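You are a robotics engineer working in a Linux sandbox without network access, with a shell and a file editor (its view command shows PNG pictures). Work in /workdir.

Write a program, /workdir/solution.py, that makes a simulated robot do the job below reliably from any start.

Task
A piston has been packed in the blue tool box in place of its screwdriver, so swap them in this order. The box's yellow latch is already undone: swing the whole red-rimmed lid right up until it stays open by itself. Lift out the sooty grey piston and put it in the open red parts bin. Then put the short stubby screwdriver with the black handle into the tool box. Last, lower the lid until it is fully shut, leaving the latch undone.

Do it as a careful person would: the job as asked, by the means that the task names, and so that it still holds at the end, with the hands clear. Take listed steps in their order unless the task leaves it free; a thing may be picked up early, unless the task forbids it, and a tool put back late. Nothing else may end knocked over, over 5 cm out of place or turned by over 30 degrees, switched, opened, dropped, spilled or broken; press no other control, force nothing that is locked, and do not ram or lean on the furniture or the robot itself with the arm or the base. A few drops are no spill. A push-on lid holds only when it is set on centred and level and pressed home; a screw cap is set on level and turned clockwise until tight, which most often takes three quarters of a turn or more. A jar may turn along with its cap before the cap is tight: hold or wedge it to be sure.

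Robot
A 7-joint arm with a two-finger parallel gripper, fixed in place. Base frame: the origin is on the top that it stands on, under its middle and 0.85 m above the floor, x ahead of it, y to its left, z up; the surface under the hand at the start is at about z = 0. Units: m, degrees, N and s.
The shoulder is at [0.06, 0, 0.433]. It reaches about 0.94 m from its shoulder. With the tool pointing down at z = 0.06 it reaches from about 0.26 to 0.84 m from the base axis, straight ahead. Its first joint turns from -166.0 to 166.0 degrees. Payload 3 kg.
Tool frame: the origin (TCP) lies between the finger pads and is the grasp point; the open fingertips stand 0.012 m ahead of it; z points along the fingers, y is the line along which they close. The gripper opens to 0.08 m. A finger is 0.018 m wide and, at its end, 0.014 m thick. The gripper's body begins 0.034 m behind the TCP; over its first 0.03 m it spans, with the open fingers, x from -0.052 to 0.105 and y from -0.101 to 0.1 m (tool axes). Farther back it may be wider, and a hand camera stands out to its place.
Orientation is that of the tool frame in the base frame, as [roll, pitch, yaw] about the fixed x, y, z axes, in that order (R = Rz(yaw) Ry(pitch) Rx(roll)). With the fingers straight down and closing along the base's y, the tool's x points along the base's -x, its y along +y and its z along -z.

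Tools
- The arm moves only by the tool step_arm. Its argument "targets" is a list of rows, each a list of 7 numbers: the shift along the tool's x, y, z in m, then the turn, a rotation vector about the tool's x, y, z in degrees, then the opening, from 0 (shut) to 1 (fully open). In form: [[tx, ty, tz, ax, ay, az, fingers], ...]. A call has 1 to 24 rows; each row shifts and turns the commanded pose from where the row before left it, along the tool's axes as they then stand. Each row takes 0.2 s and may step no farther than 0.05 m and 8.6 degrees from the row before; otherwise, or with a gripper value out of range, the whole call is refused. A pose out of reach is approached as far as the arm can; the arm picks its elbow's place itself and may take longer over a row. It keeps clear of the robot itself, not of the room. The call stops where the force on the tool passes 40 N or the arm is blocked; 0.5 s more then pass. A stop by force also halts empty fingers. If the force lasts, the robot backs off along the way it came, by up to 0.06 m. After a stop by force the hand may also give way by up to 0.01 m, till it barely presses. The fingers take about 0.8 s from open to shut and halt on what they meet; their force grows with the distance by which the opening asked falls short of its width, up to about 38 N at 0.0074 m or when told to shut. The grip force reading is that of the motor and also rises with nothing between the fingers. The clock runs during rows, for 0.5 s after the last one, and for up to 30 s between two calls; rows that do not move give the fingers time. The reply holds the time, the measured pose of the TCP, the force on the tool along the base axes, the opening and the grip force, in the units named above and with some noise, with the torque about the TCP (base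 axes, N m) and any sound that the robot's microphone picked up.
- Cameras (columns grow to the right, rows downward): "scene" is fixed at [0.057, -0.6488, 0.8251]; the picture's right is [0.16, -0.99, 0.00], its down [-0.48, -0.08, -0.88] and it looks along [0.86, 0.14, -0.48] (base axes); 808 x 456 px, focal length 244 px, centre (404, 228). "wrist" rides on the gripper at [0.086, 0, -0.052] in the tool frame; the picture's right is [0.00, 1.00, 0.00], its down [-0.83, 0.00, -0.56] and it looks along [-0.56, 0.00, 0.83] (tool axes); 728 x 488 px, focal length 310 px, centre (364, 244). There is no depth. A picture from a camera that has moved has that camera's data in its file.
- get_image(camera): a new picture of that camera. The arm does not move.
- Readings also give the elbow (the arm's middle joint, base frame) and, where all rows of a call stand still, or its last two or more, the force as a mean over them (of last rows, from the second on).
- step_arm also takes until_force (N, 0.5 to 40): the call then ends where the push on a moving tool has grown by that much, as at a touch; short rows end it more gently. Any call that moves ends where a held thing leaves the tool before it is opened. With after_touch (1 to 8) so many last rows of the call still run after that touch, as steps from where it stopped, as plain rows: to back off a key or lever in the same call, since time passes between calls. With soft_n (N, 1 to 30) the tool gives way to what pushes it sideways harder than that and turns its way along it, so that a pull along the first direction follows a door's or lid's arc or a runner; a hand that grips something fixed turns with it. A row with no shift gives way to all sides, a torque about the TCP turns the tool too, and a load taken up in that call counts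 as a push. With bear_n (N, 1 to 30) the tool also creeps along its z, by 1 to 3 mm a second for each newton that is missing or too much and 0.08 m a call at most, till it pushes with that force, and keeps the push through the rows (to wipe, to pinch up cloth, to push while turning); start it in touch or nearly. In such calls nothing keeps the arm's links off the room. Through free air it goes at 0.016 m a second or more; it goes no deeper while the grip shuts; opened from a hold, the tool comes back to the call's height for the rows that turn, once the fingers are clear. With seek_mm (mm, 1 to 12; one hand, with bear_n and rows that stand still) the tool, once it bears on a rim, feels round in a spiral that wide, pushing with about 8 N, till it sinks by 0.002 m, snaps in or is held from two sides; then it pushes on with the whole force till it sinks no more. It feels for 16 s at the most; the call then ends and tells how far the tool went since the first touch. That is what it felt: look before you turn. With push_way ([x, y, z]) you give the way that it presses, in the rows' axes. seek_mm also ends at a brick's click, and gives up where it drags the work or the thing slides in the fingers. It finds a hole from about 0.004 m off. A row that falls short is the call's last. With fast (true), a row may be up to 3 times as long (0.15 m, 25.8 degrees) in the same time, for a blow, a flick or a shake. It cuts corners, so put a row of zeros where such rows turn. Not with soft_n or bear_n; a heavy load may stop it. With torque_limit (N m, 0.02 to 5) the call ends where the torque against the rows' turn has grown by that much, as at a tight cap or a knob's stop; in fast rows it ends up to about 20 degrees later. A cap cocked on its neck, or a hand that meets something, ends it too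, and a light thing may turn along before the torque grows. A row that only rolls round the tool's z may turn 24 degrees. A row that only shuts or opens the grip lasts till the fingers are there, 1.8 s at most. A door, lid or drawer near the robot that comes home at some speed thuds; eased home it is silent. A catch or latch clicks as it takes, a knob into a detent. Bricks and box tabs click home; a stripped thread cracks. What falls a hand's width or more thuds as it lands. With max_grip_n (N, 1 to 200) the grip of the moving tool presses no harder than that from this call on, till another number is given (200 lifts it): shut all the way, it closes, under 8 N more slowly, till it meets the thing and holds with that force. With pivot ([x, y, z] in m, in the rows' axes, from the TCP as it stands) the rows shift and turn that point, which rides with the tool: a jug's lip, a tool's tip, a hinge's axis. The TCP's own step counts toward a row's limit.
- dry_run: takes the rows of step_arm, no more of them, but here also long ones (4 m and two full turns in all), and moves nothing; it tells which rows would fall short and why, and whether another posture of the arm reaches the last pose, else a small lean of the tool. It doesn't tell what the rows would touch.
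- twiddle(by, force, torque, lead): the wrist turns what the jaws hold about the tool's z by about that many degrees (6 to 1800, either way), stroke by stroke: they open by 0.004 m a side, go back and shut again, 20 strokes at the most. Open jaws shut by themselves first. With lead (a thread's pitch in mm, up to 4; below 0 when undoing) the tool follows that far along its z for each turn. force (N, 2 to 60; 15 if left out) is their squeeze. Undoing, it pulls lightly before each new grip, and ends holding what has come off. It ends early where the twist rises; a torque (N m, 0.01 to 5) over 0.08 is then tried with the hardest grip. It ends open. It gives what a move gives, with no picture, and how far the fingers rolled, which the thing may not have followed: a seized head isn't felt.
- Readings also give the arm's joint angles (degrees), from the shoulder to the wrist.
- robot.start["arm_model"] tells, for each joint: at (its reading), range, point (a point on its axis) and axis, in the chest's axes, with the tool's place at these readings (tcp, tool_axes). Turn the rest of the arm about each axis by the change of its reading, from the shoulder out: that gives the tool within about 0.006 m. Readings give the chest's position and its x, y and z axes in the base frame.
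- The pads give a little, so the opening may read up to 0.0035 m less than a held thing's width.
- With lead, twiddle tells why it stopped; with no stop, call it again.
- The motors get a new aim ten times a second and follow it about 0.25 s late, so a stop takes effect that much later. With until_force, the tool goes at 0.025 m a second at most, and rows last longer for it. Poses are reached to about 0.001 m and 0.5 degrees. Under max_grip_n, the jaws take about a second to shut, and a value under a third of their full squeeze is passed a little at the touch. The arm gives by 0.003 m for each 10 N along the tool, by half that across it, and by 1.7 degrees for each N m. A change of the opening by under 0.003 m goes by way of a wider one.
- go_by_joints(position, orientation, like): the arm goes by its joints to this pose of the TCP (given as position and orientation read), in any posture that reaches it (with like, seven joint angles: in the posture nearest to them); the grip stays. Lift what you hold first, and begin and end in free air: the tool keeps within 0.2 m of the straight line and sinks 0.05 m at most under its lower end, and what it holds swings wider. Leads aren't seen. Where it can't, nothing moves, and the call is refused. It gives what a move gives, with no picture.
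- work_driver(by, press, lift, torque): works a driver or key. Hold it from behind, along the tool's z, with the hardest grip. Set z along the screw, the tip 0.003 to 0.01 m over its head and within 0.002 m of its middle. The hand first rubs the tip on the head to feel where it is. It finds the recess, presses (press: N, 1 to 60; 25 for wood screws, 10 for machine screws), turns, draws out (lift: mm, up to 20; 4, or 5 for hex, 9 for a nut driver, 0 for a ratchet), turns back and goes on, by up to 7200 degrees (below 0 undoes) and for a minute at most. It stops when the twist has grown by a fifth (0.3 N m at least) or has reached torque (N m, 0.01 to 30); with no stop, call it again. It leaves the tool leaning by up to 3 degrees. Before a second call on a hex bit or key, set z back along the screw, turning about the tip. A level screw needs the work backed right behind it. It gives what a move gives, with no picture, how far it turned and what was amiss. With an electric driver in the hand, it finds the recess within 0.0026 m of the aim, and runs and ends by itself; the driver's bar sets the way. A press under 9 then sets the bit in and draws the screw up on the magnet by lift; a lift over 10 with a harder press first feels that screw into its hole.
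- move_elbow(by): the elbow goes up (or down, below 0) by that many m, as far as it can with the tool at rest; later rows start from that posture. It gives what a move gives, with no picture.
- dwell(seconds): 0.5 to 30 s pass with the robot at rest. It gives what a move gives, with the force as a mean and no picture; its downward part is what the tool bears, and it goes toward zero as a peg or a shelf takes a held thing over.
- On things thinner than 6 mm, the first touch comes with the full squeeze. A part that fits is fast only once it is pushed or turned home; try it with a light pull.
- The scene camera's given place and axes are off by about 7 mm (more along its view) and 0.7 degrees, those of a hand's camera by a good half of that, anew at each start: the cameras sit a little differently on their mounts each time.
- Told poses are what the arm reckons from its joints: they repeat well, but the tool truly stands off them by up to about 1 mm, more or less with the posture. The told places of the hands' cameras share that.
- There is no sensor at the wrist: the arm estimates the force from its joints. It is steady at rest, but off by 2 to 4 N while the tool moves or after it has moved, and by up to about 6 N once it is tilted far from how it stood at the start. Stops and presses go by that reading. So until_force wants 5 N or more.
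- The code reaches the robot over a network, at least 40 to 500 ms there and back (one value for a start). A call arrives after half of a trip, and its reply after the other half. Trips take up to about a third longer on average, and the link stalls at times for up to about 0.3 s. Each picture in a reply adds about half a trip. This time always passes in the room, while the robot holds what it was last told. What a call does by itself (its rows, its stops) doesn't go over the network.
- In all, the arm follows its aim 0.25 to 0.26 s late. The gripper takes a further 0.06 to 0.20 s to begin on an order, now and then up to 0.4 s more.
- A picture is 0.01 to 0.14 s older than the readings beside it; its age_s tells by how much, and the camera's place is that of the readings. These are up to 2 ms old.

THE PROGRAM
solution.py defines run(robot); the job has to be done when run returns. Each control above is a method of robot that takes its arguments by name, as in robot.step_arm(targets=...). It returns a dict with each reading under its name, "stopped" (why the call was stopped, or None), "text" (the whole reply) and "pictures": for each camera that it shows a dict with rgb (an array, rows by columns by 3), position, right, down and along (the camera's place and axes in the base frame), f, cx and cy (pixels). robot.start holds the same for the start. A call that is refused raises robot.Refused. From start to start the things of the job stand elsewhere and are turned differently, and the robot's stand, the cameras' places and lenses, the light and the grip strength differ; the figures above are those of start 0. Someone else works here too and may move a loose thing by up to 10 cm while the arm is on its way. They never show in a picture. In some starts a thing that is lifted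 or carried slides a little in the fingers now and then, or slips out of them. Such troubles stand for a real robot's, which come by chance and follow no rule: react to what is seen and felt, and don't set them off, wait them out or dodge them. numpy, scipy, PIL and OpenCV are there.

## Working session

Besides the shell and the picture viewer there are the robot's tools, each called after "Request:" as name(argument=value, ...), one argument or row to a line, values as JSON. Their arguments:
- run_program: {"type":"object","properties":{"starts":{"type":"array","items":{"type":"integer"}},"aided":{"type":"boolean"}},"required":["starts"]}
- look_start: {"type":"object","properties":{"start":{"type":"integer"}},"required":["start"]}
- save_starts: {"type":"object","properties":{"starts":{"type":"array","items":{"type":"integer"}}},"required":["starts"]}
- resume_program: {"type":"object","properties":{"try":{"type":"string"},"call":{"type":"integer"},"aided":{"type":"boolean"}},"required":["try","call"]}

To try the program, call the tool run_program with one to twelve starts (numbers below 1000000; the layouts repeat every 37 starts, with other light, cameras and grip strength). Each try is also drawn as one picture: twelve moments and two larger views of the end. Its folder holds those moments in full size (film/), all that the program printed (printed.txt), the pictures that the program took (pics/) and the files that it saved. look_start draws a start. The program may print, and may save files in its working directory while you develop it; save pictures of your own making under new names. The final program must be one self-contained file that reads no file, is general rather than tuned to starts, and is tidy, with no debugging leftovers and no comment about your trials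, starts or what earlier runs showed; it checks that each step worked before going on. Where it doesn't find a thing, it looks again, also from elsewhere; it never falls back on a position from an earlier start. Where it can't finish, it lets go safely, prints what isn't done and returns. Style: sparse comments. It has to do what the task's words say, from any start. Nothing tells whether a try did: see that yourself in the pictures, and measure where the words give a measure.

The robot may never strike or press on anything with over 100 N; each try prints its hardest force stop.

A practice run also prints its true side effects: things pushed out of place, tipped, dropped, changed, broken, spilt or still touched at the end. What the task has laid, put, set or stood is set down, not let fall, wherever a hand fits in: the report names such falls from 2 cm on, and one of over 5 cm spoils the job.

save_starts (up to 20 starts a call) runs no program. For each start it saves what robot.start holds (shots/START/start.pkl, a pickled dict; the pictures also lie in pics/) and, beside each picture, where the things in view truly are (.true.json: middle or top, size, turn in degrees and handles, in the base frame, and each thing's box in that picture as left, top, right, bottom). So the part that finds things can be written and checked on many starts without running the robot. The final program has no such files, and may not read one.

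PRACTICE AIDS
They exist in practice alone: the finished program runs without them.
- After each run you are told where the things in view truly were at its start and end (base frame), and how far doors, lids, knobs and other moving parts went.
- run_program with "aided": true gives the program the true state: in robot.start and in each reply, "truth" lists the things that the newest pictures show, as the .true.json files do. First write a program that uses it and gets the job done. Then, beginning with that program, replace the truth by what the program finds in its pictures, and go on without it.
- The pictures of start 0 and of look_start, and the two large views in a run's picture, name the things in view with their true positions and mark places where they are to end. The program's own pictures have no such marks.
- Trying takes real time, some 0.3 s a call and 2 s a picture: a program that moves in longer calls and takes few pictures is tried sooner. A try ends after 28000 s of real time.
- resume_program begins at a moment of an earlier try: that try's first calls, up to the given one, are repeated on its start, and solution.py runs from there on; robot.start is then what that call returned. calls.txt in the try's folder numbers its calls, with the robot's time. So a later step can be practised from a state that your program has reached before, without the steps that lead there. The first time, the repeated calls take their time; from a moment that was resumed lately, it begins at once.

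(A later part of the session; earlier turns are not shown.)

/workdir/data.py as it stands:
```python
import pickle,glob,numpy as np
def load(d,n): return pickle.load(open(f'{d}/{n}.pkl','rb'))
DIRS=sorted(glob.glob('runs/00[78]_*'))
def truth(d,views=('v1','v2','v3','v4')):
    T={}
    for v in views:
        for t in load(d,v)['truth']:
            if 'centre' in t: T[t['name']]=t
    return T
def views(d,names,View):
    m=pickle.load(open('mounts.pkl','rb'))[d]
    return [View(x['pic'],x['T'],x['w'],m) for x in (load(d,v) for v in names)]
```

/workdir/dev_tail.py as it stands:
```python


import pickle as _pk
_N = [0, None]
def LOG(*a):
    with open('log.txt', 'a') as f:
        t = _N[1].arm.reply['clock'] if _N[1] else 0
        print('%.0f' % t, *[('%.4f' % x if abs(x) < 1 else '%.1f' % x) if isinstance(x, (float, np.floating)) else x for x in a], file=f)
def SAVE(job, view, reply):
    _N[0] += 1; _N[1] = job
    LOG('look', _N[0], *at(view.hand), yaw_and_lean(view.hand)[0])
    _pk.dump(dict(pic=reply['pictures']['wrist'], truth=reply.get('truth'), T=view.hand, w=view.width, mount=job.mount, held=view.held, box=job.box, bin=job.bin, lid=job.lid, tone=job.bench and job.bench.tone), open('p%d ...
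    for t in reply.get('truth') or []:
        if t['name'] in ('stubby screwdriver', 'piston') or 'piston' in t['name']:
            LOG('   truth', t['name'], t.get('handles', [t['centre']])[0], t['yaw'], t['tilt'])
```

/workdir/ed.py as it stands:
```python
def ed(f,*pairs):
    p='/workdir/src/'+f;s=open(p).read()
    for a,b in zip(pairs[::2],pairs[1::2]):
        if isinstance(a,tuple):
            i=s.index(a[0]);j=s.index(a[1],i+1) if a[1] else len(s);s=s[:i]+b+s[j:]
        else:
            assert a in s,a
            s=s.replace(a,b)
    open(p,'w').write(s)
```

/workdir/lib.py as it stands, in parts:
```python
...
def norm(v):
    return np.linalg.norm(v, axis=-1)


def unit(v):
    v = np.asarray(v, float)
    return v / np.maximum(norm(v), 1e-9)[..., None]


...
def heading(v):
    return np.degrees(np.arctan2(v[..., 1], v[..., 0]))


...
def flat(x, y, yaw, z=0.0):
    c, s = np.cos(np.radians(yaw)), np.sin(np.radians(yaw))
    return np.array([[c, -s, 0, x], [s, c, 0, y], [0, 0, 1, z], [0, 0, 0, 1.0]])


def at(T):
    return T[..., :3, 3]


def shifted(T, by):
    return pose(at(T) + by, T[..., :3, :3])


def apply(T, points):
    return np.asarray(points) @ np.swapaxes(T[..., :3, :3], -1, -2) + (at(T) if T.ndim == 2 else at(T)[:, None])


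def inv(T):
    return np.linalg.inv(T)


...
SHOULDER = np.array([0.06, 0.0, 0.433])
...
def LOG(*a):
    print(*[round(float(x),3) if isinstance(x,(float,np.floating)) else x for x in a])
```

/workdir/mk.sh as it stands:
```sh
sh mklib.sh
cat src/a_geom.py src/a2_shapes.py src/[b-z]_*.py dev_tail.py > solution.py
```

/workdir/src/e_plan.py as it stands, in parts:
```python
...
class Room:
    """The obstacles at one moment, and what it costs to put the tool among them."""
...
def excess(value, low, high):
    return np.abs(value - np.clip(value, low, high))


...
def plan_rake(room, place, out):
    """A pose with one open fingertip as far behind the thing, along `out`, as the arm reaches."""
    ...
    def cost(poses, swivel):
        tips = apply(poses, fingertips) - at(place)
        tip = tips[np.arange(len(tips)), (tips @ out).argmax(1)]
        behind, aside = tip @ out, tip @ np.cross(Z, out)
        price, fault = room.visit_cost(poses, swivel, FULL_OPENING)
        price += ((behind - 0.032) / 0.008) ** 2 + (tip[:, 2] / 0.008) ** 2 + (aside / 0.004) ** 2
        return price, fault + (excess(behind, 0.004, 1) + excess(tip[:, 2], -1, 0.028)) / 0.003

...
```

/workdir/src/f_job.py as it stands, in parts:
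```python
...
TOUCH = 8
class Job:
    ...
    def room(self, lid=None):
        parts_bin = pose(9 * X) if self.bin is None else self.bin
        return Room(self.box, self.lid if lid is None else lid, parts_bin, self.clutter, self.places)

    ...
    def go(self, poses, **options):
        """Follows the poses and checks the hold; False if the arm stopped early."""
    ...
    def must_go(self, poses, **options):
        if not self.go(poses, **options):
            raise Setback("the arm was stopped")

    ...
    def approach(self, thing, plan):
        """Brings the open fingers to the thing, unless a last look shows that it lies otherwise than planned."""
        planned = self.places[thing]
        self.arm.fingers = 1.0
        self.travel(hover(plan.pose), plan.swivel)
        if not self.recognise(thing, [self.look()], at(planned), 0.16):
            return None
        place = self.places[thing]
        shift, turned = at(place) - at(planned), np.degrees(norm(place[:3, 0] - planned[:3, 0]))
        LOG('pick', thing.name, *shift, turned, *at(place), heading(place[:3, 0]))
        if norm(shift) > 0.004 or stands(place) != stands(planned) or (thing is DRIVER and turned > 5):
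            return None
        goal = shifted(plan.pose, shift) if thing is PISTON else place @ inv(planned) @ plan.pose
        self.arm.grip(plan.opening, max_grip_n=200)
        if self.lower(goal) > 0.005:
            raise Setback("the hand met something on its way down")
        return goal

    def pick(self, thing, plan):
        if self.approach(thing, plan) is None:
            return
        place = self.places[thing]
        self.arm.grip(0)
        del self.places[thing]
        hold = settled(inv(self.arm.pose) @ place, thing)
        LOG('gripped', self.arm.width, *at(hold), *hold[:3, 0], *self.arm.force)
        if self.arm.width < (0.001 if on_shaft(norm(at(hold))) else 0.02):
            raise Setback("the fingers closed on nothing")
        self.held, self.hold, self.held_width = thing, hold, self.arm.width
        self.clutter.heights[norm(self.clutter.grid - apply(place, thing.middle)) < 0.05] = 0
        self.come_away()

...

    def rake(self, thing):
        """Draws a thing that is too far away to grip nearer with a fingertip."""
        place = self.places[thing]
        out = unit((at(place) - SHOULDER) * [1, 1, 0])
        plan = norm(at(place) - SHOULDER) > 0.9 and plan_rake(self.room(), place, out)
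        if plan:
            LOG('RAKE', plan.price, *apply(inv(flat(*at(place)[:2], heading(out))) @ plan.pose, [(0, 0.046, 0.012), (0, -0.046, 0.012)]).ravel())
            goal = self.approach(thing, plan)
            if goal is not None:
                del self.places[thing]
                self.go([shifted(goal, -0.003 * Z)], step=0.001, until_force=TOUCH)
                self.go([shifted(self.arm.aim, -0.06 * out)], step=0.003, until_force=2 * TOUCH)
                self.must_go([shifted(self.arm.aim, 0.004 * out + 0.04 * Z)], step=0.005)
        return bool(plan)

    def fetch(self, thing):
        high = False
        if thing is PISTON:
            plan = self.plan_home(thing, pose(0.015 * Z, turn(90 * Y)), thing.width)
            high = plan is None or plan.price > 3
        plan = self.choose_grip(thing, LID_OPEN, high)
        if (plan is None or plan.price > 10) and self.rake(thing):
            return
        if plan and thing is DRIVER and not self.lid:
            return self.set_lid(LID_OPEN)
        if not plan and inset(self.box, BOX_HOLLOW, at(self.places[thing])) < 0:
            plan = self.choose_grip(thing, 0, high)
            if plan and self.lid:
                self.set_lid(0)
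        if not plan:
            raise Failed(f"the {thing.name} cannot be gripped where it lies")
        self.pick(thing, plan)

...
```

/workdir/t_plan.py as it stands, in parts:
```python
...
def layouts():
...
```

```bash
cd /workdir && cat src/c_view.py src/d_find.py; cat t_plan.py t_rake.py sh.py
```

```text
# ---------------------------------------------------------------- pictures

def blur(image, sigma):
    return cv2.GaussianBlur(image, (0, 0), sigma)


def disc(radius):
    return cv2.getStructuringElement(cv2.MORPH_ELLIPSE, (2 * radius + 1, 2 * radius + 1))


def level_grid(middle, half, cell, z):
    ticks = np.arange(-half, half + cell / 2, cell)
    x, y = np.meshgrid(middle[0] + ticks, middle[1] + ticks)
    return np.dstack([x, y, np.full_like(x, z)])


class View:
    """A picture with its camera; `hand`, `width` and `held` blank out the fingers and what they hold."""

    def __init__(self, picture, hand=None, width=FULL_OPENING, mount=np.eye(4), held=None):
        self.rgb = np.asarray(picture["rgb"], np.float32)
        self.focal, self.centre = picture["f"], np.array([picture["cx"], picture["cy"]]) - 0.5
        axes = np.column_stack([picture["right"], picture["down"], picture["along"]])
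        self.told = pose(picture["position"], Rotation.from_matrix(axes).as_matrix())
        self.hand, self.width, self.held = hand, width, held
        self.logs = np.log(blur(self.rgb, 0.8) + 6)
        self.remount(mount)

    def remount(self, mount):
        self.camera = self.told @ mount
        self.eye = at(self.camera)
        hidden = np.zeros(self.rgb.shape[:2], np.uint8)
        if self.hand is not None:
            for side, (low, high) in itertools.product((1, -1), FINGER_PARTS):
                hidden |= self.outline(apply(self.hand, (corners(low, high) + self.width / 2 * Y) * [1, side, 1]))
            hidden[-20:] = 1
        if self.held is not None:
            hidden |= self.outline(apply(self.hand, self.held))
        self.clear = 1 - cv2.dilate(hidden, disc(8)).astype(np.float32)

    def project(self, points):
        local = (points - self.eye) @ self.camera[:3, :3]
        return self.centre + self.focal * local[..., :2] / np.maximum(local[..., 2:], 0.005)

    def ground(self, pixels, z, camera=None):
        camera = self.camera if camera is None else camera
        slope = (np.asarray(pixels) - self.centre) / self.focal
        ray = slope @ camera[:3, :2].T + camera[:3, 2]
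        return at(camera) + ray * (z - camera[2, 3]) / np.minimum(ray[..., 2:], -1e-3)

    def outline(self, points):
        mask = np.zeros(self.rgb.shape[:2], np.uint8)
        hull = cv2.convexHull(np.clip(self.project(points) * 8, -1e5, 1e5).round().astype(np.int32))
        return cv2.fillConvexPoly(mask, hull, 1, shift=3)

    def sample(self, image, points):
        return lookup(image, self.project(points))


def lookup(image, pixels):
    grid = np.clip(pixels, -9, 9999).astype(np.float32).reshape(-1, pixels.shape[-2], 2)
    return cv2.remap(image, grid, None, cv2.INTER_LINEAR).reshape(pixels.shape[:-1] + image.shape[2:])


def peak_offset(before, top, after):
    return 0.5 * (before - after) / min(before - 2 * top + after, -1e-9)


def bench_matches(views, middle):
    """Pixel pairs that show the same spot of the bench top."""
    cell, half, play = 0.0015, 14, 18
    grid = level_grid(middle, 0.5, cell, 0.0)
    maps = []
    for view in views:
        top = view.sample(view.logs.mean(2), grid)
        grain = np.clip(blur(top, 0.8) - blur(top, 4), -0.08, 0.08)
        maps.append((grain, cv2.erode(view.sample(view.clear, grid), np.ones((45, 45))) > 0.99))
    ticks = range(half + play, len(grid) - half - play, 16)
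    matches = []
    for (first, (a, seen_a)), (second, (b, seen_b)) in itertools.combinations(zip(views, maps), 2):
        pairs = []
        for r, c in itertools.product(ticks, ticks):
            if not (seen_a[r, c] and seen_b[r, c]):
                continue
            wide = half + play
            fit = cv2.matchTemplate(b[r - wide:r + wide + 1, c - wide:c + wide + 1],
                                    a[r - half:r + half + 1, c - half:c + half + 1], cv2.TM_CCOEFF_NORMED)
            _, best, _, (x, y) = cv2.minMaxLoc(fit)
            if best > 0.6 and 0 < x < 2 * play and 0 < y < 2 * play:
                shift = [x - play + peak_offset(*fit[y, x - 1:x + 2]), y - play + peak_offset(*fit[y - 1:y + 2, x]), 0]
                pairs.append([first.project(grid[r, c]), second.project(grid[r, c] + cell * np.array(shift))])
        if pairs:
            matches.append((first, second, np.array(pairs)))
    return matches


def find_mount(views, middle):
    """How the hand camera sits off its told place, and how many matches bear that out."""
    matches = bench_matches(views, middle)
    if not matches:
        return np.eye(4), 0

    def mount(x):
        return pose(x[:3] * 0.003, turn(x[3:] * 0.3))

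    def gaps(x):
        M = mount(x)
        return np.concatenate([a.ground(p[:, 0], 0, a.told @ M) - b.ground(p[:, 1], 0, b.told @ M)
                               for a, b, p in matches])[:, :2]

    x = np.zeros(6)
    for scale in (0.008, 0.004, 0.002, 0.001, 0.001, 0.001):
        weight = 1 / (1 + (norm(gaps(x))[:, None] / scale) ** 2) / 0.003
        x = least_squares(lambda x: np.concatenate([(weight * gaps(x)).ravel(), x]), x).x
    return mount(x), int((norm(gaps(x)) < 0.0012).sum())


# ---------------------------------------------------------------- finding things

def ramp(value, low, high):
    return np.clip((value - low) / (high - low), 0, 1).astype(np.float32)


def yellowness(view):
    return np.minimum(view.rgb[..., 0], view.rgb[..., 1]) / 100 - 0.007 * view.rgb[..., 2]


def redness(view):
    r, g, b = cv2.split(view.logs)
    return ramp(r - g - np.maximum(g - b, 0), 0.12, 0.3)


def blueness(view):
    r, g, b = cv2.split(view.logs)
    return ramp(b - np.maximum(r, g), 0.08, 0.25)


def warmth(view, against=2):
    """Red against blue (or green), which shadows hardly change."""
    red, other = blur(view.rgb[..., 0], 1), blur(view.rgb[..., against], 1)
    return 2 * (red - other) / (red + other + 4)


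def within(x, y, x0, x1, y0, y1):
    return (x > x0) & (x < x1) & (y > y0) & (y < y1)


def contrast(inner, outer):
    outer = outer & ~inner
    return inner / inner.sum() - outer / outer.sum()


def unblocked(view, blockers):
    clear = view.clear.copy()
    for points in blockers:
        clear[cv2.dilate(view.outline(points), disc(2)) > 0] = 0
    return clear


def from_above(views, masks, feature, grid):
    """The mean of a feature over the views that show each place of the grid, and how many do."""
    total = sum(v.sample(feature(v) * m, grid) for v, m in zip(views, masks))
    count = sum(v.sample(m, grid) for v, m in zip(views, masks))
    return total / np.maximum(count, 0.5), count


def scan(grid, layers, half, yaws, count=1, allowed=1.0):
    """The best places and turns of a template, given as (map, kernel function) layers."""
    cell = grid[0, 1, 0] - grid[0, 0, 0]
    patch = level_grid((0, 0), round(half / cell) * cell, cell, 0.0)
    fits = []
    for yaw in yaws:
        x, y, _ = np.moveaxis(patch @ turn(yaw * Z), 2, 0)
        fits.append(sum(cv2.filter2D(image, -1, kernel(x, y).astype(np.float32), borderType=cv2.BORDER_REPLICATE)
                        for image, kernel in layers))
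    best, which, found = np.max(fits, 0) * allowed, np.argmax(fits, 0), []
    for _ in range(count):
        spot = np.unravel_index(best.argmax(), best.shape)
        found.append((flat(*grid[spot][:2], yaws[which[spot]]), best[spot]))
        best[norm(grid - grid[spot]) < 0.04] = -np.inf
    return found


def polyline(*points):
    return list(zip(points, points[1:]))


def rectangle(x0, x1, y0, y1, z):
    return polyline((x0, y0, z), (x1, y0, z), (x1, y1, z), (x0, y1, z), (x0, y0, z))


def silhouette(view, T, points):
    order = cv2.convexHull(view.project(apply(T, points)).astype(np.float32), returnPoints=False)[:, 0]
    return polyline(*points[order], points[order[0]])


class Outline:
    """Scores poses by how much of a thing's edges the pictures show there."""

    def __init__(self, views, masks, edges, T, gap):
        self.parts, self.gap = [], gap
        for view, mask in zip(views, masks):
            ends = np.array(edges(view, T), float)
            way = ends[:, 1] - ends[:, 0]
            run = np.cumsum(norm(way))
            marks = (np.arange(90) + 0.5) / 90 * run[-1]
            index = np.searchsorted(run, marks)
            along = unit(way)[index]
            points = ends[index, 1] - along * (run[index] - marks)[:, None]
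            seen = view.sample(mask, apply(T, points)) > 0.99
            if seen.mean() > 0.25:
                self.parts.append((view, points[seen], along[seen]))
        self.shown = sum(len(part[1]) for part in self.parts) / 90

    def score(self, poses):
        total = np.zeros(len(poses))
        for view, points, along in self.parts:
            pixels = view.project(apply(poses, points))
            across = unit(view.project(apply(poses, points + 1e-3 * along)) - pixels)[..., ::-1] * [1, -1] * self.gap
            step = lookup(view.logs, pixels + across) - lookup(view.logs, pixels - across)
            shade = step.mean(-1)
            total += np.tanh(1.5 * np.abs(shade) + 5 * norm(step - shade[..., None])).sum(1)
        return total / 90 / max(self.shown, 0.7)


def nudge(T, score, reach, twist):
    """The best of the poses slid and turned a little on the level."""
    steps = np.array(list(itertools.product(np.linspace(-1, 1, 7), repeat=3)))
    poses = pose(at(T) + steps * [1, 1, 0] * reach, turn(steps * Z * twist) @ T[:3, :3])
    scores = score(poses) - 1e-6 * norm(steps)
    return poses[scores.argmax()], scores.max()


def fit_edges(views, masks, edges, T, reach=0.008, twist=4.0):
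    for scale, gap in ((1, 3.0), (0.5, 2.0), (0.2, 1.5), (0.08, 1.5)):
        T, score = nudge(T, Outline(views, masks, edges, T, gap).score, reach * scale, twist * scale)
    return T, score


def shut_box_edges(view, T):
    shell = np.vstack([corners((-0.121, -0.066, 0.089), (0.121, 0.073, 0.097)),
                       corners((-0.114, -0.06, 0.1), (0.114, 0.065, 0.122))])
    return (silhouette(view, T, shell) + rectangle(-0.071, -0.011, -0.041, 0.009, 0.124) * 2
            + polyline((-0.046, -0.068, 0.106), (-0.046, -0.116, 0.1), (0.004, -0.116, 0.1), (0.004, -0.068, 0.106)) * 2)


def open_box_edges(view, T):
    hinge_edge = polyline((-0.118, 0.0745, 0.089), (0.118, 0.0745, 0.089))
    return silhouette(view, T, BOX_HULL) + hinge_edge


def bin_edges(view, T):
    (w, n, h), low, post, back = BIN_SIZE, BIN_FRONT, 0.062, 0.115
    edges = polyline((-post, -n, low), (-post, -n, h), (-w, -n, h), (-w, back, h), (w, back, h), (w, -n, h),
                     (post, -n, h), (post, -n, low), (-post, -n, low))
    feet = silhouette(view, T, corners((-w + 0.002, -n + 0.002, 0), (w - 0.002, n - 0.002, h)))
    return edges + [(a, b) for a, b in feet if min(a[2], b[2]) < h]


def spot_shut_box(view):
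    """A rough pose from the yellow label and latch on the reddish lid."""
    def marks(x, y):
        return (contrast(within(x, y, -0.071, -0.011, -0.041, 0.009), within(x, y, -0.11, 0.11, -0.06, 0.06))
                + contrast(within(x, y, -0.046, 0.004, -0.125, -0.075), within(x, y, -0.11, 0.07, -0.15, -0.06))) / 2

    def lid(x, y):
        return contrast(within(x, y, -0.12, 0.12, -0.066, 0.07), within(x, y, -0.15, 0.15, -0.1, 0.1))

    grid = level_grid((0.3, 0), 0.8, 0.007, 0.118)
    pink = ramp(view.rgb[..., 0] - view.rgb[..., 1], 15, 55) * ramp(view.rgb[..., 1], 60, 100) / 2
    layers = [(view.sample(yellowness(view) * view.clear, grid), marks), (view.sample(pink * view.clear, grid), lid)]
    shown = cv2.blur(view.sample(view.clear, grid), (21, 21)) > 0.7
    return scan(grid, layers, 0.19, np.arange(0, 360, 7.5), allowed=shown)[0]


def find_shut_box(views):
    masks = [view.clear for view in views]
    guesses = sorted(map(spot_shut_box, views), key=lambda guess: -guess[1])[:2]
    T, score = max((fit_edges(views, masks, shut_box_edges, T, 0.012, 6) for T, _ in guesses), key=lambda fit: fit[1])
    LOG('shut', guesses[0][1], score)
    return T if score > 0.55 and guesses[0][1] > 0.3 else None


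def find_open_box(views, near):
    def tub(x, y):
        return contrast(within(x, y, -0.12, 0.12, -0.063, 0.071), within(x, y, -0.14, 0.14, -0.083, 0.091))

    def lid(x, y):
        return 0.3 * contrast(within(x, y, -0.11, 0.11, 0.08, 0.12), within(x, y, -0.11, 0.11, -0.11, -0.07))

    masks = [view.clear for view in views]
    grid = level_grid(near, 0.32, 0.005, BOX_RIM)
    layers = [(from_above(views, masks, blueness, grid)[0], tub), (from_above(views, masks, redness, grid)[0], lid)]
    (T, match), = scan(grid, layers, 0.18, np.arange(0, 360, 5))
    T, score = fit_edges(views, masks, open_box_edges, T)
    LOG('open', match, score)
    return T if match > 0.6 and score > 0.55 else None


def find_bin(views, near, blockers):
    def footprint(x, y):
        w, n, _ = BIN_SIZE
        return contrast(within(x, y, -w, w, -n, n), within(x, y, -w - 0.02, w + 0.02, -n - 0.02, n + 0.02))

    masks = [unblocked(view, blockers) for view in views]
    grid = level_grid(near, 0.55, 0.005, 0.0)
    red, other = 0, 0
    for view, mask in zip(views, masks):
        colour = cv2.morphologyEx(redness(view), cv2.MORPH_CLOSE, disc(6))
        for z in (0.005, 0.06, 0.12):
            red = red + view.sample(colour * mask, grid + z * Z)
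            other = other + view.sample((1 - colour) * mask, grid + z * Z)
    (T, match), = scan(grid, [(red / (red + 3 * other + 0.5), footprint)], 0.17, np.arange(0, 180, 4))
    fits = [fit_edges(views, masks, bin_edges, T @ flat(0, slide, yaw), 0.012, 6)
            for yaw in (0, 180) for slide in (-0.012, 0.012)]
    T, score = max(fits, key=lambda fit: fit[1])
    LOG('bin', match, *[f[1] for f in fits])
    return T if match > 0.3 and score > 0.4 else None


class Bench:
    """The bench's colour, taken from round the box, against which grey things show."""

    def __init__(self, views, box, blockers):
        grid = level_grid((0, 0), 0.22, 0.005, 0.0)
        ring = apply(box, grid[np.abs(grid[..., 1]) < 0.11])
        self.tone = [np.median(np.concatenate([
            v.sample(warmth(v, against), ring)[v.sample(unblocked(v, blockers), ring) > 0.99] for v in views]))
            for against in (2, 1)]

    def bare(self, view):
        return (np.abs(warmth(view) - self.tone[0]) < 0.11) & (np.abs(warmth(view, 1) - self.tone[1]) < 0.08)

    def greyness(self, view):
        cooler = self.tone[0] - warmth(view)
        purple = warmth(view, 1) - warmth(view) / 2
        return ramp(cooler, 0.02, 0.18) * ramp(cooler, 0.65, 0.42) * ramp(purple, 0.28, 0.14)


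class Silhouette:
    """Scores poses by how well a thing's silhouette goes with the grey in the pictures."""

    def __init__(self, views, masks, greys, parts, T):
        self.parts = []
        grid = level_grid(at(T), 0.09, 0.0015, T[2, 3])
        for view, mask, grey in zip(views, masks, greys):
            drawn = np.max([view.outline(apply(T, part)) for part in parts], 0).astype(np.float32)
            inside = view.sample(blur(drawn, 1), grid)
            seen = view.sample(mask, grid) > 0.99
            share = (inside * seen).sum() / max(inside.sum(), 300)
            if share > 0.5:
                used = (cv2.dilate(inside, disc(7)) > 0.5) & seen
                self.parts.append((view, grey, apply(inv(T), grid[used][::3]), inside[used][::3], share))

    def score(self, poses):
        total, weight = np.zeros(len(poses)), 0.0
        for view, grey, points, inside, share in self.parts:
            values = view.sample(grey, apply(poses, points))
            match = values @ (inside - inside.mean()) / len(inside) / inside.std() / np.hypot(values.std(1), 0.08)
            total, weight = total + share**3 * match, weight + share**3
        return total / max(weight, 0.5)


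def find_grey(thing, views, bench, near, half, floor, blockers, allowed):
    """Likely poses of the piston or screwdriver with their scores, the best first."""
    masks = [unblocked(view, blockers) for view in views]
    greys = [bench.greyness(view) for view in views]
    found = []
    for rest, yaws in thing.rests:
        def footprint(x, y):
            inner, outer = (thing.covers(rest, x, y, margin) for margin in (0.0, 0.016))
            outer &= ~thing.covers(rest, x, y, 0.006)
            return inner / inner.sum() - 1.5 * outer / outer.sum()

        def fit(T):
            for scale in (1, 0.5, 0.25, 0.1):
                T, score = nudge(T, Silhouette(views, masks, greys, thing.parts, T).score, 0.009 * scale, 18 * scale)
            return T, score

        grid = level_grid(near, half, 0.0025, rest[2, 3])
        image, count = from_above(views, masks, dict(zip(views, greys)).get, grid)
        image = np.where(count > 0.5, image, 0.15).astype(np.float32)
        for guess, match in scan(grid, [(image, footprint)], thing.radius + 0.016, yaws, 4, allowed(grid)):
            if match > 0.2:
                starts = [guess, guess @ flat(0.004, 0, 180)] if thing is DRIVER else [guess]
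                T, score = max((fit(shifted(T @ rest, floor(at(T)) * Z)) for T in starts), key=lambda f: f[1])
                found.append((T, (0.75 * score + 0.25 * match) * allowed(at(T))))
    LOG('  grey', thing.name, *[v for T, s in sorted(found, key=lambda f: -f[1])[:3] for v in (*at(T), heading(T[:3, 0]), '%.2f |' % s)])
    return sorted(found, key=lambda f: -f[1])


from lib import *
import lib,time,json,sys,pickle,os
from data import *
lib.LOG=lambda *a:None
def layouts():
    L={}
    for s in range(37):
        T={}
        for c in('scene','wrist'):
            for t in json.load(open(f'shots/{s}/pics/000_{c}.true.json'))['things']: T[t['name']]=t
        for d in DIRS:
            if int(d[-2:])%37==s: T.update(truth(d))
        l=T['tool box lid'];b=T.get('parts bin');sd=T.get('stubby screwdriver')
        B=flat(*l['centre'][:2],heading(-np.array(l['axis'])))@flat(0,-.004,0)
        L[s]=B,(flat(*b.get('top',b.get('centre'))[:2],b['yaw']) if b else None),(flat(*sd['handles'][0][:2],sd['yaw'],.0165) if sd else None)
    return L
def show(p,room,op,held=None):
    if p is None: return 'NONE'
    y,l=yaw_and_lean(p.pose);g=room.check(p.pose[None],p.swivel,op,held)[1][0]
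    return 'c%.1f sw%.0f yaw%.0f lean(%.0f %.0f) gap%.0f'%(p.price,p.swivel,y,l[0],l[1],g.min()*1000)
if __name__=='__main__':
  for s,(B,N,S) in layouts().items():
    if sys.argv[2:] and str(s) not in sys.argv[2:]: continue
    cl=Clutter(at(B));cl.heights[:]=0;t=time.time()
    if sys.argv[1]=='sd' and S is not None:
      for span,op in(((-.01,0,.02),.06),((-.01,0,.02),.08),((.041,.046,.066),.03)):
        room=Room(B,100,B@flat(.17,.27,0) if N is None else N,cl,{DRIVER:S})
        p=plan_grip(room,DRIVER,S,span,op);o=''
        if p: 
            h=inv(p.pose)@S;o='%s askew%.0f pitch%.0f %s'%((at(h)*1000).round(),slant(h[1,0]),slant(h[2,0]),'FLIP'*int(h[0,0]>0))
        print(s,op,show(p,room,op),o)
    if sys.argv[1]=='bin' and N is not None:
        room=Room(B,100,N,cl,{});hold=pose([0,0,.025],turn(90*Y));y=heading(N[:3,0])
        st=np.vstack([seeds(apply(N,[[x,y,.05] for x in(-.03,.03) for y in(-.05,-.01)]),y+np.array([0,180])),seeds(apply(N,[[0,y,.095] for y in(-.07,.07)]),y+np.array([90,270]))])
        p=plan_release(room,PISTON,hold,.054,st,lambda P:np.array([0*P[:,0,0],~in_bin(N,at(P),-.02)]))
        print(s,'r%.3f'%norm((at(N)-SHOULDER)[:2]),show(p,room,.054),p and ((apply(inv(N),at(p.pose@hold))*1000).round(),(fall(PISTON,(p.pose@hold)[None],.004)*1000).round()),'%.1fs'%(time.time()-t))
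    if sys.argv[1]=='box':
        room=Room(B,100,B@flat(.17,.27,0),cl,{})
        for pitch,sl in((0,0),(-10,0),(10,0),(-25,0),(25,0),(0,.008),(180,0)):
            hold=pose([0,0,.001],turn((180+pitch)*Y))@pose([-sl,0,0])
            p=plan_release(room,DRIVER,hold,.05,seeds(apply(B,[[0,y,.025] for y in(-.022,0,.022)]),heading(B[:3,0])+np.array([80,90,100])),lambda P:np.array([0*P[:,0,0],~in_box(B,at(P),-.02)]))
            print(s,pitch,sl,round(slant(hold[2,0])),show(p,room,.05,apply(hold,DRIVER.points)),p and ((apply(inv(B),at(p.pose@hold))*1000).round(),(fall(DRIVER,(p.pose@hold)[None],.004)*1000).round()))
        for P in (flat(0,-.006,0,.004)@PISTON.rests[0][0],flat(.06,.02,0,.004)@PISTON.rests[0][0],flat(-.05,0,40,.024),flat(.03,.02,80,.024),flat(0,0,0,.024)):
            room=Room(B,100,B@flat(.17,.27,0),cl,{PISTON:B@P})
            p=plan_grip(room,PISTON,B@P,(.005,.017,.028) if stands(P) else (-.012,0,.012),.062);print('  piston',at(P),show(p,room,.062),p and apply(inv(B),at(p.pose)).round(3))
from t_plan import *
L=layouts()
for s in map(int,sys.argv[1:]):
    B,N,S=L[s];cl=Clutter(at(B));cl.heights[:]=0;room=Room(B,100,B@flat(.17,.27,0) if N is None else N,cl,{DRIVER:S});out=unit((at(S)-SHOULDER)*[1,1,0]);t=time.time()
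    p=plan_rake(room,S,out);print(s,show(p,room,.08),p and (apply(inv(flat(*at(S)[:2], heading(out))) @ p.pose, [(0, 0.046, 0.012), (0, -0.046, 0.012)]).ravel()*1000).round(),round(time.time()-t,1))
    print('    ',*[show(plan_grip(room,DRIVER,S,sp,o),room,o)+' |' for sp,o in(((-.01,0,.02),.06),((.041,.046,.066),.024))])
import sys,pickle
from lib import *
from mont import mont
def getview(d,n):
    x=pickle.load(open(f'{d}/p{n}.pkl','rb'));v=View(x['pic'],x['T'],x['w'],x['mount'],x['held'])
    b=Bench.__new__(Bench);b.tone=x['tone'];return x,v,b
if __name__=='__main__':
    import glob
    d=glob.glob('runs/'+sys.argv[1])[-1];ims=[];lab=[]
    for n in sys.argv[2:]:
        x,v,b=getview(d,n.rstrip('g'))
        im=x['pic']['rgb'][:,:,::-1].copy()
        if n[-1]=='g': im=np.dstack([b.greyness(v)*255]*2+[255-v.clear*255+v.clear*b.greyness(v)*255]).astype(np.uint8)
        ims.append(im);lab.append(n)
    mont(ims,'v/m1.png',min(3,len(ims)),.6,lab)
```

```bash
cd /workdir && python t_rake.py 30 14 10 22 16 0 18 23 12; python - <<'E'
from t_plan import *
for s,(B,N,S) in layouts().items():
    print(s, 'box',at(B)[:2].round(2),round(heading(B[:3,0])),'bin',N is not None and (at(N)[:2].round(2),round(heading(N[:3,0])),round(norm((at(N)-SHOULDER)[:2]),3)),'sd',S is not None and (at(S)[:2].round(2),round(heading(S[:3,0])),round(norm((at(S)-SHOULDER)[:2]),3)))
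E
```

```text
30 c15.0 sw0 yaw30 lean(-14 -18) gap6 [-69.  13.   7.  15.  -1.  41.] 2.2
     NONE | NONE |
14 c0.4 sw-0 yaw67 lean(22 -17) gap7 [-50.  39.   9.  33.  -0.  21.] 2.4
     c16.6 sw22 yaw-113 lean(21 -19) gap2 | NONE |
10 c0.7 sw0 yaw100 lean(-8 -11) gap7 [-56. -19.   7.  32.   0.  22.] 2.3
     c6.3 sw-0 yaw123 lean(-12 -17) gap5 | c1.1 sw0 yaw109 lean(3 -11) gap5 |
22 c1.5 sw-0 yaw-89 lean(0 -13) gap7 [ 32.   0.  26. -58.  -1.   5.] 2.3
     c9.3 sw0 yaw129 lean(-5 -18) gap2 | c2.1 sw0 yaw111 lean(5 -13) gap3 |
16 c0.4 sw25 yaw85 lean(36 -8) gap8 [-57.  23.  10.  32.  -1.  18.] 2.6
     c10.0 sw28 yaw-107 lean(37 -14) gap6 | c7.0 sw6 yaw80 lean(23 -9) gap5 |
0 c5.2 sw-0 yaw92 lean(11 -16) gap5 [-57.  11.   8.  30.  -0.  33.] 2.4
     NONE | c9.8 sw0 yaw131 lean(12 -7) gap3 |
18 c9.1 sw25 yaw83 lean(20 -20) gap3 [-59.  29.   9.  25.   1.  36.] 2.3
     NONE | c10.5 sw-9 yaw148 lean(7 -13) gap2 |
23 c12.7 sw18 yaw-57 lean(-11 -29) gap3 [ 18.   1.  38. -51. -54.  10.] 2.3
     c28.6 sw29 yaw6 lean(10 -32) gap4 | c6.6 sw38 yaw-14 lean(6 -16) gap3 |
12 c10.3 sw-0 yaw86 lean(-2 -21) gap6 [-62.  -1.   6.  23.   0.  39.] 2.3
     c23.7 sw22 yaw-14 lean(-1 -32) gap5 | c3.4 sw16 yaw141 lean(-2 -16) gap4 |
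0 box [0.45 0.  ] 0 bin (array([0.75, 0.26]), -87, np.float64(0.737)) sd (array([0.89, 0.11]), 158, np.float64(0.837))
1 box [0.55 0.  ] 0 bin (array([0.82, 0.22]), -73, np.float64(0.787)) sd (array([ 0.82, -0.01]), -97, np.float64(0.757))
2 box [0.6 0. ] 0 bin (array([0.77, 0.27]), 0, np.float64(0.76)) sd (array([0.82, 0.06]), 139, np.float64(0.761))
3 box [0.55 0.  ] 0 bin False sd (array([ 0.81, -0.09]), 113, np.float64(0.754))
4 box [0.55 0.  ] 0 bin False sd (array([ 0.89, -0.11]), 150, np.float64(0.84))
5 box [0.45 0.  ] 0 bin (array([0.75, 0.18]), -93, np.float64(0.715)) sd (array([0.87, 0.  ]), 45, np.float64(0.806))
6 box [0.45 0.  ] 0 bin (array([0.68, 0.17]), -85, np.float64(0.645)) sd (array([0.85, 0.03]), 169, np.float64(0.793))
7 box [0.55 0.  ] 0 bin False sd (array([0.79, 0.01]), -93, np.float64(0.726))
8 box [0.55 0.  ] 0 bin False sd (array([ 0.74, -0.1 ]), 131, np.float64(0.691))
9 box [0.45 0.  ] 0 bin False sd (array([ 0.86, -0.  ]), 33, np.float64(0.804))
10 box [0.45 0.  ] 0 bin False sd (array([ 0.88, -0.02]), 110, np.float64(0.818))
11 box [0.45 0.  ] 0 bin False sd (array([ 0.88, -0.03]), -155, np.float64(0.818))
12 box [0.55 0.  ] 0 bin (array([0.85, 0.14]), 93, np.float64(0.799)) sd (array([ 0.91, -0.08]), 141, np.float64(0.854))
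13 box [0.45 0.  ] 0 bin (array([0.66, 0.22]), -173, np.float64(0.639)) sd (array([0.8 , 0.21]), 10, np.float64(0.771))
14 box [0.55 0.  ] 0 bin (array([0.81, 0.22]), 116, np.float64(0.785)) sd (array([0.88, 0.01]), -83, np.float64(0.823))
15 box [0.45 0.  ] 0 bin (array([0.7 , 0.15]), -3, np.float64(0.662)) sd (array([ 0.84, -0.02]), 101, np.float64(0.781))
16 box [0.55 0.  ] 0 bin (array([0.72, 0.27]), 0, np.float64(0.713)) sd (array([0.86, 0.12]), -96, np.float64(0.805))
17 box [0.55 0.  ] 0 bin False sd (array([ 0.85, -0.02]), -9, np.float64(0.793))
18 box [0.45 0.  ] 0 bin (array([0.66, 0.22]), -16, np.float64(0.637)) sd (array([0.9 , 0.12]), 147, np.float64(0.85))
19 box [0.55 0.  ] 0 bin (array([0.72, 0.27]), 0, np.float64(0.713)) sd (array([ 0.89, -0.02]), -149, np.float64(0.834))
20 box [0.55 0.  ] 0 bin (array([0.72, 0.27]), 0, np.float64(0.713)) sd (array([ 0.81, -0.11]), 101, np.float64(0.758))
21 box [0.45 0.  ] 0 bin (array([0.73, 0.21]), -47, np.float64(0.705)) sd (array([ 0.88, -0.08]), -148, np.float64(0.821))
22 box [0.45 0.  ] 0 bin (array([0.69, 0.2 ]), -70, np.float64(0.658)) sd (array([0.88, 0.01]), 112, np.float64(0.824))
23 box [0.55 0.  ] 0 bin False sd (array([ 0.92, -0.02]), 162, np.float64(0.858))
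24 box [0.6 0. ] 0 bin (array([0.9 , 0.14]), 87, np.float64(0.857)) sd (array([ 0.81, -0.07]), 175, np.float64(0.757))
25 box [0.45 0.  ] 0 bin False sd (array([ 0.88, -0.05]), 165, np.float64(0.826))
26 box [0.55 0.  ] 0 bin False sd (array([ 0.73, -0.02]), -22, np.float64(0.673))
27 box [0.55 0.  ] 0 bin (array([0.72, 0.27]), 0, np.float64(0.713)) sd (array([0.83, 0.05]), 51, np.float64(0.775))
28 box [0.55 0.  ] 0 bin (array([0.75, 0.2 ]), 5, np.float64(0.721)) sd (array([ 0.71, -0.02]), 5, np.float64(0.646))
29 box [0.55 0.  ] 0 bin (array([0.85, 0.18]), -5, np.float64(0.814)) sd (array([0.72, 0.17]), -173, np.float64(0.68))
30 box [ 0.39 -0.39] -45 bin (array([ 0.73, -0.42]), -149, np.float64(0.792)) sd (array([ 0.59, -0.69]), 23, np.float64(0.865))
31 box [0.55 0.  ] 0 bin False sd (array([ 0.88, -0.01]), -124, np.float64(0.818))
32 box [0.45 0.  ] 0 bin False sd (array([0.85, 0.13]), -116, np.float64(0.799))
33 box [0.45 0.  ] 0 bin (array([0.62, 0.27]), 0, np.float64(0.622)) sd (array([0.82, 0.23]), -158, np.float64(0.797))
34 box [0.45 0.  ] 0 bin (array([0.81, 0.18]), 107, np.float64(0.774)) sd (array([ 0.89, -0.08]), -28, np.float64(0.833))
35 box [0.55 0.  ] 0 bin False sd (array([0.74, 0.02]), 1, np.float64(0.683))
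36 box [0.55 0.  ] 0 bin (array([0.72, 0.26]), -179, np.float64(0.714)) sd (array([0.78, 0.09]), -1, np.float64(0.724))
```

```bash
cd /workdir && python - <<'E'
from ed import ed
ed('e_plan.py','(excess(behind, 0.004, 1) + excess(tip[:, 2], -1, 0.028)) / 0.003','(excess(behind, -0.002, 1) + excess(tip[:, 2], -1, 0.018)) / 0.003')
ed('f_job.py',('    def rake(self','    def fetch'),'''    def rake(self, thing, limit):
        """Draws a thing that is too far away to grip nearer with a fingertip."""
        place = self.places[thing]
        out = unit((at(place) - SHOULDER) * [1, 1, 0])
        plan = norm(at(place) - SHOULDER) > 0.9 and plan_rake(Room(self.box, self.lid, self.bin, self.clutter, {}), place, out)
        if not plan or plan.price > limit:
            return False
        LOG('RAKE', plan.price, *apply(inv(flat(*at(place)[:2], heading(out))) @ plan.pose, [(0, 0.046, 0.012), (0, -0.046, 0.012)]).ravel())
        if self.approach(thing, plan):
            del self.places[thing]
            if not self.arm.reply["stopped"]:
                self.go([shifted(self.arm.aim, -0.002 * Z)], step=0.001, until_force=TOUCH)
            self.go([shifted(self.arm.aim, -0.06 * out)], step=0.003, until_force=2 * TOUCH)
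            self.must_go([shifted(self.arm.aim, 0.004 * out + 0.04 * Z)], step=0.005)
        return True

''',
'and self.rake(thing):','and self.rake(thing, 3 if plan else np.inf):',
'''at(planned), 0.16):
            return None''','''at(planned), 0.16):
            return False''',
'''turned > 5):
            return None''','''turned > 5):
            return False''',
'''on its way down")
        return goal
''','''on its way down")
        return True
''',
'if self.approach(thing, plan) is None:','if not self.approach(thing, plan):')
E
sed -i 's/p=plan_rake(room,S,out)/p=plan_rake(Room(B,100,room.bin,cl,{}),S,out)/' t_rake.py; sh mk.sh; python t_rake.py 30 14 0 18 23 | grep -v '^  '
```

```text
30 c11.1 sw0 yaw-107 lean(-29 -6) gap-4 [ 11.  -0.  31. -58. -56.   9.] 1.8
14 c0.0 sw0 yaw61 lean(29 -21) gap4 [-48.  47.  10.  31.  -0.  17.] 1.9
0 c0.6 sw22 yaw-117 lean(31 -22) gap-5 [ 29.  -0.  19. -45.  54.  10.] 2.0
18 c4.8 sw-0 yaw-121 lean(31 -23) gap-5 [ 20.  -0.  26. -50.  59.  21.] 1.9
23 c6.1 sw26 yaw57 lean(25 -30) gap-5 [-56.  51.  11.  18.  -1.  27.] 1.8
```

```bash
cd /workdir && python - <<'E'
from ed import ed
ed('f_job.py',('    def rake(self',"        LOG('RAKE'"),'''    def rake(self, thing, last_resort):
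        """Draws a far thing nearer with a fingertip behind it or, as a last resort, on top of it."""
        place = self.places[thing]
        if norm(at(place) - SHOULDER) < 0.9:
            return False
        out = unit((at(place) - SHOULDER) * [1, 1, 0])
        plan = plan_rake(self.room(), place, out)
        if not plan or plan.price > 3:
            plan = last_resort and plan_rake(Room(self.box, self.lid, self.bin, self.clutter, {}), place, out)
        if not plan:
            return False
''','self.rake(thing, 3 if plan else np.inf)','self.rake(thing, plan is None)')
E
sh mk.sh
```

```text
(no output)
```

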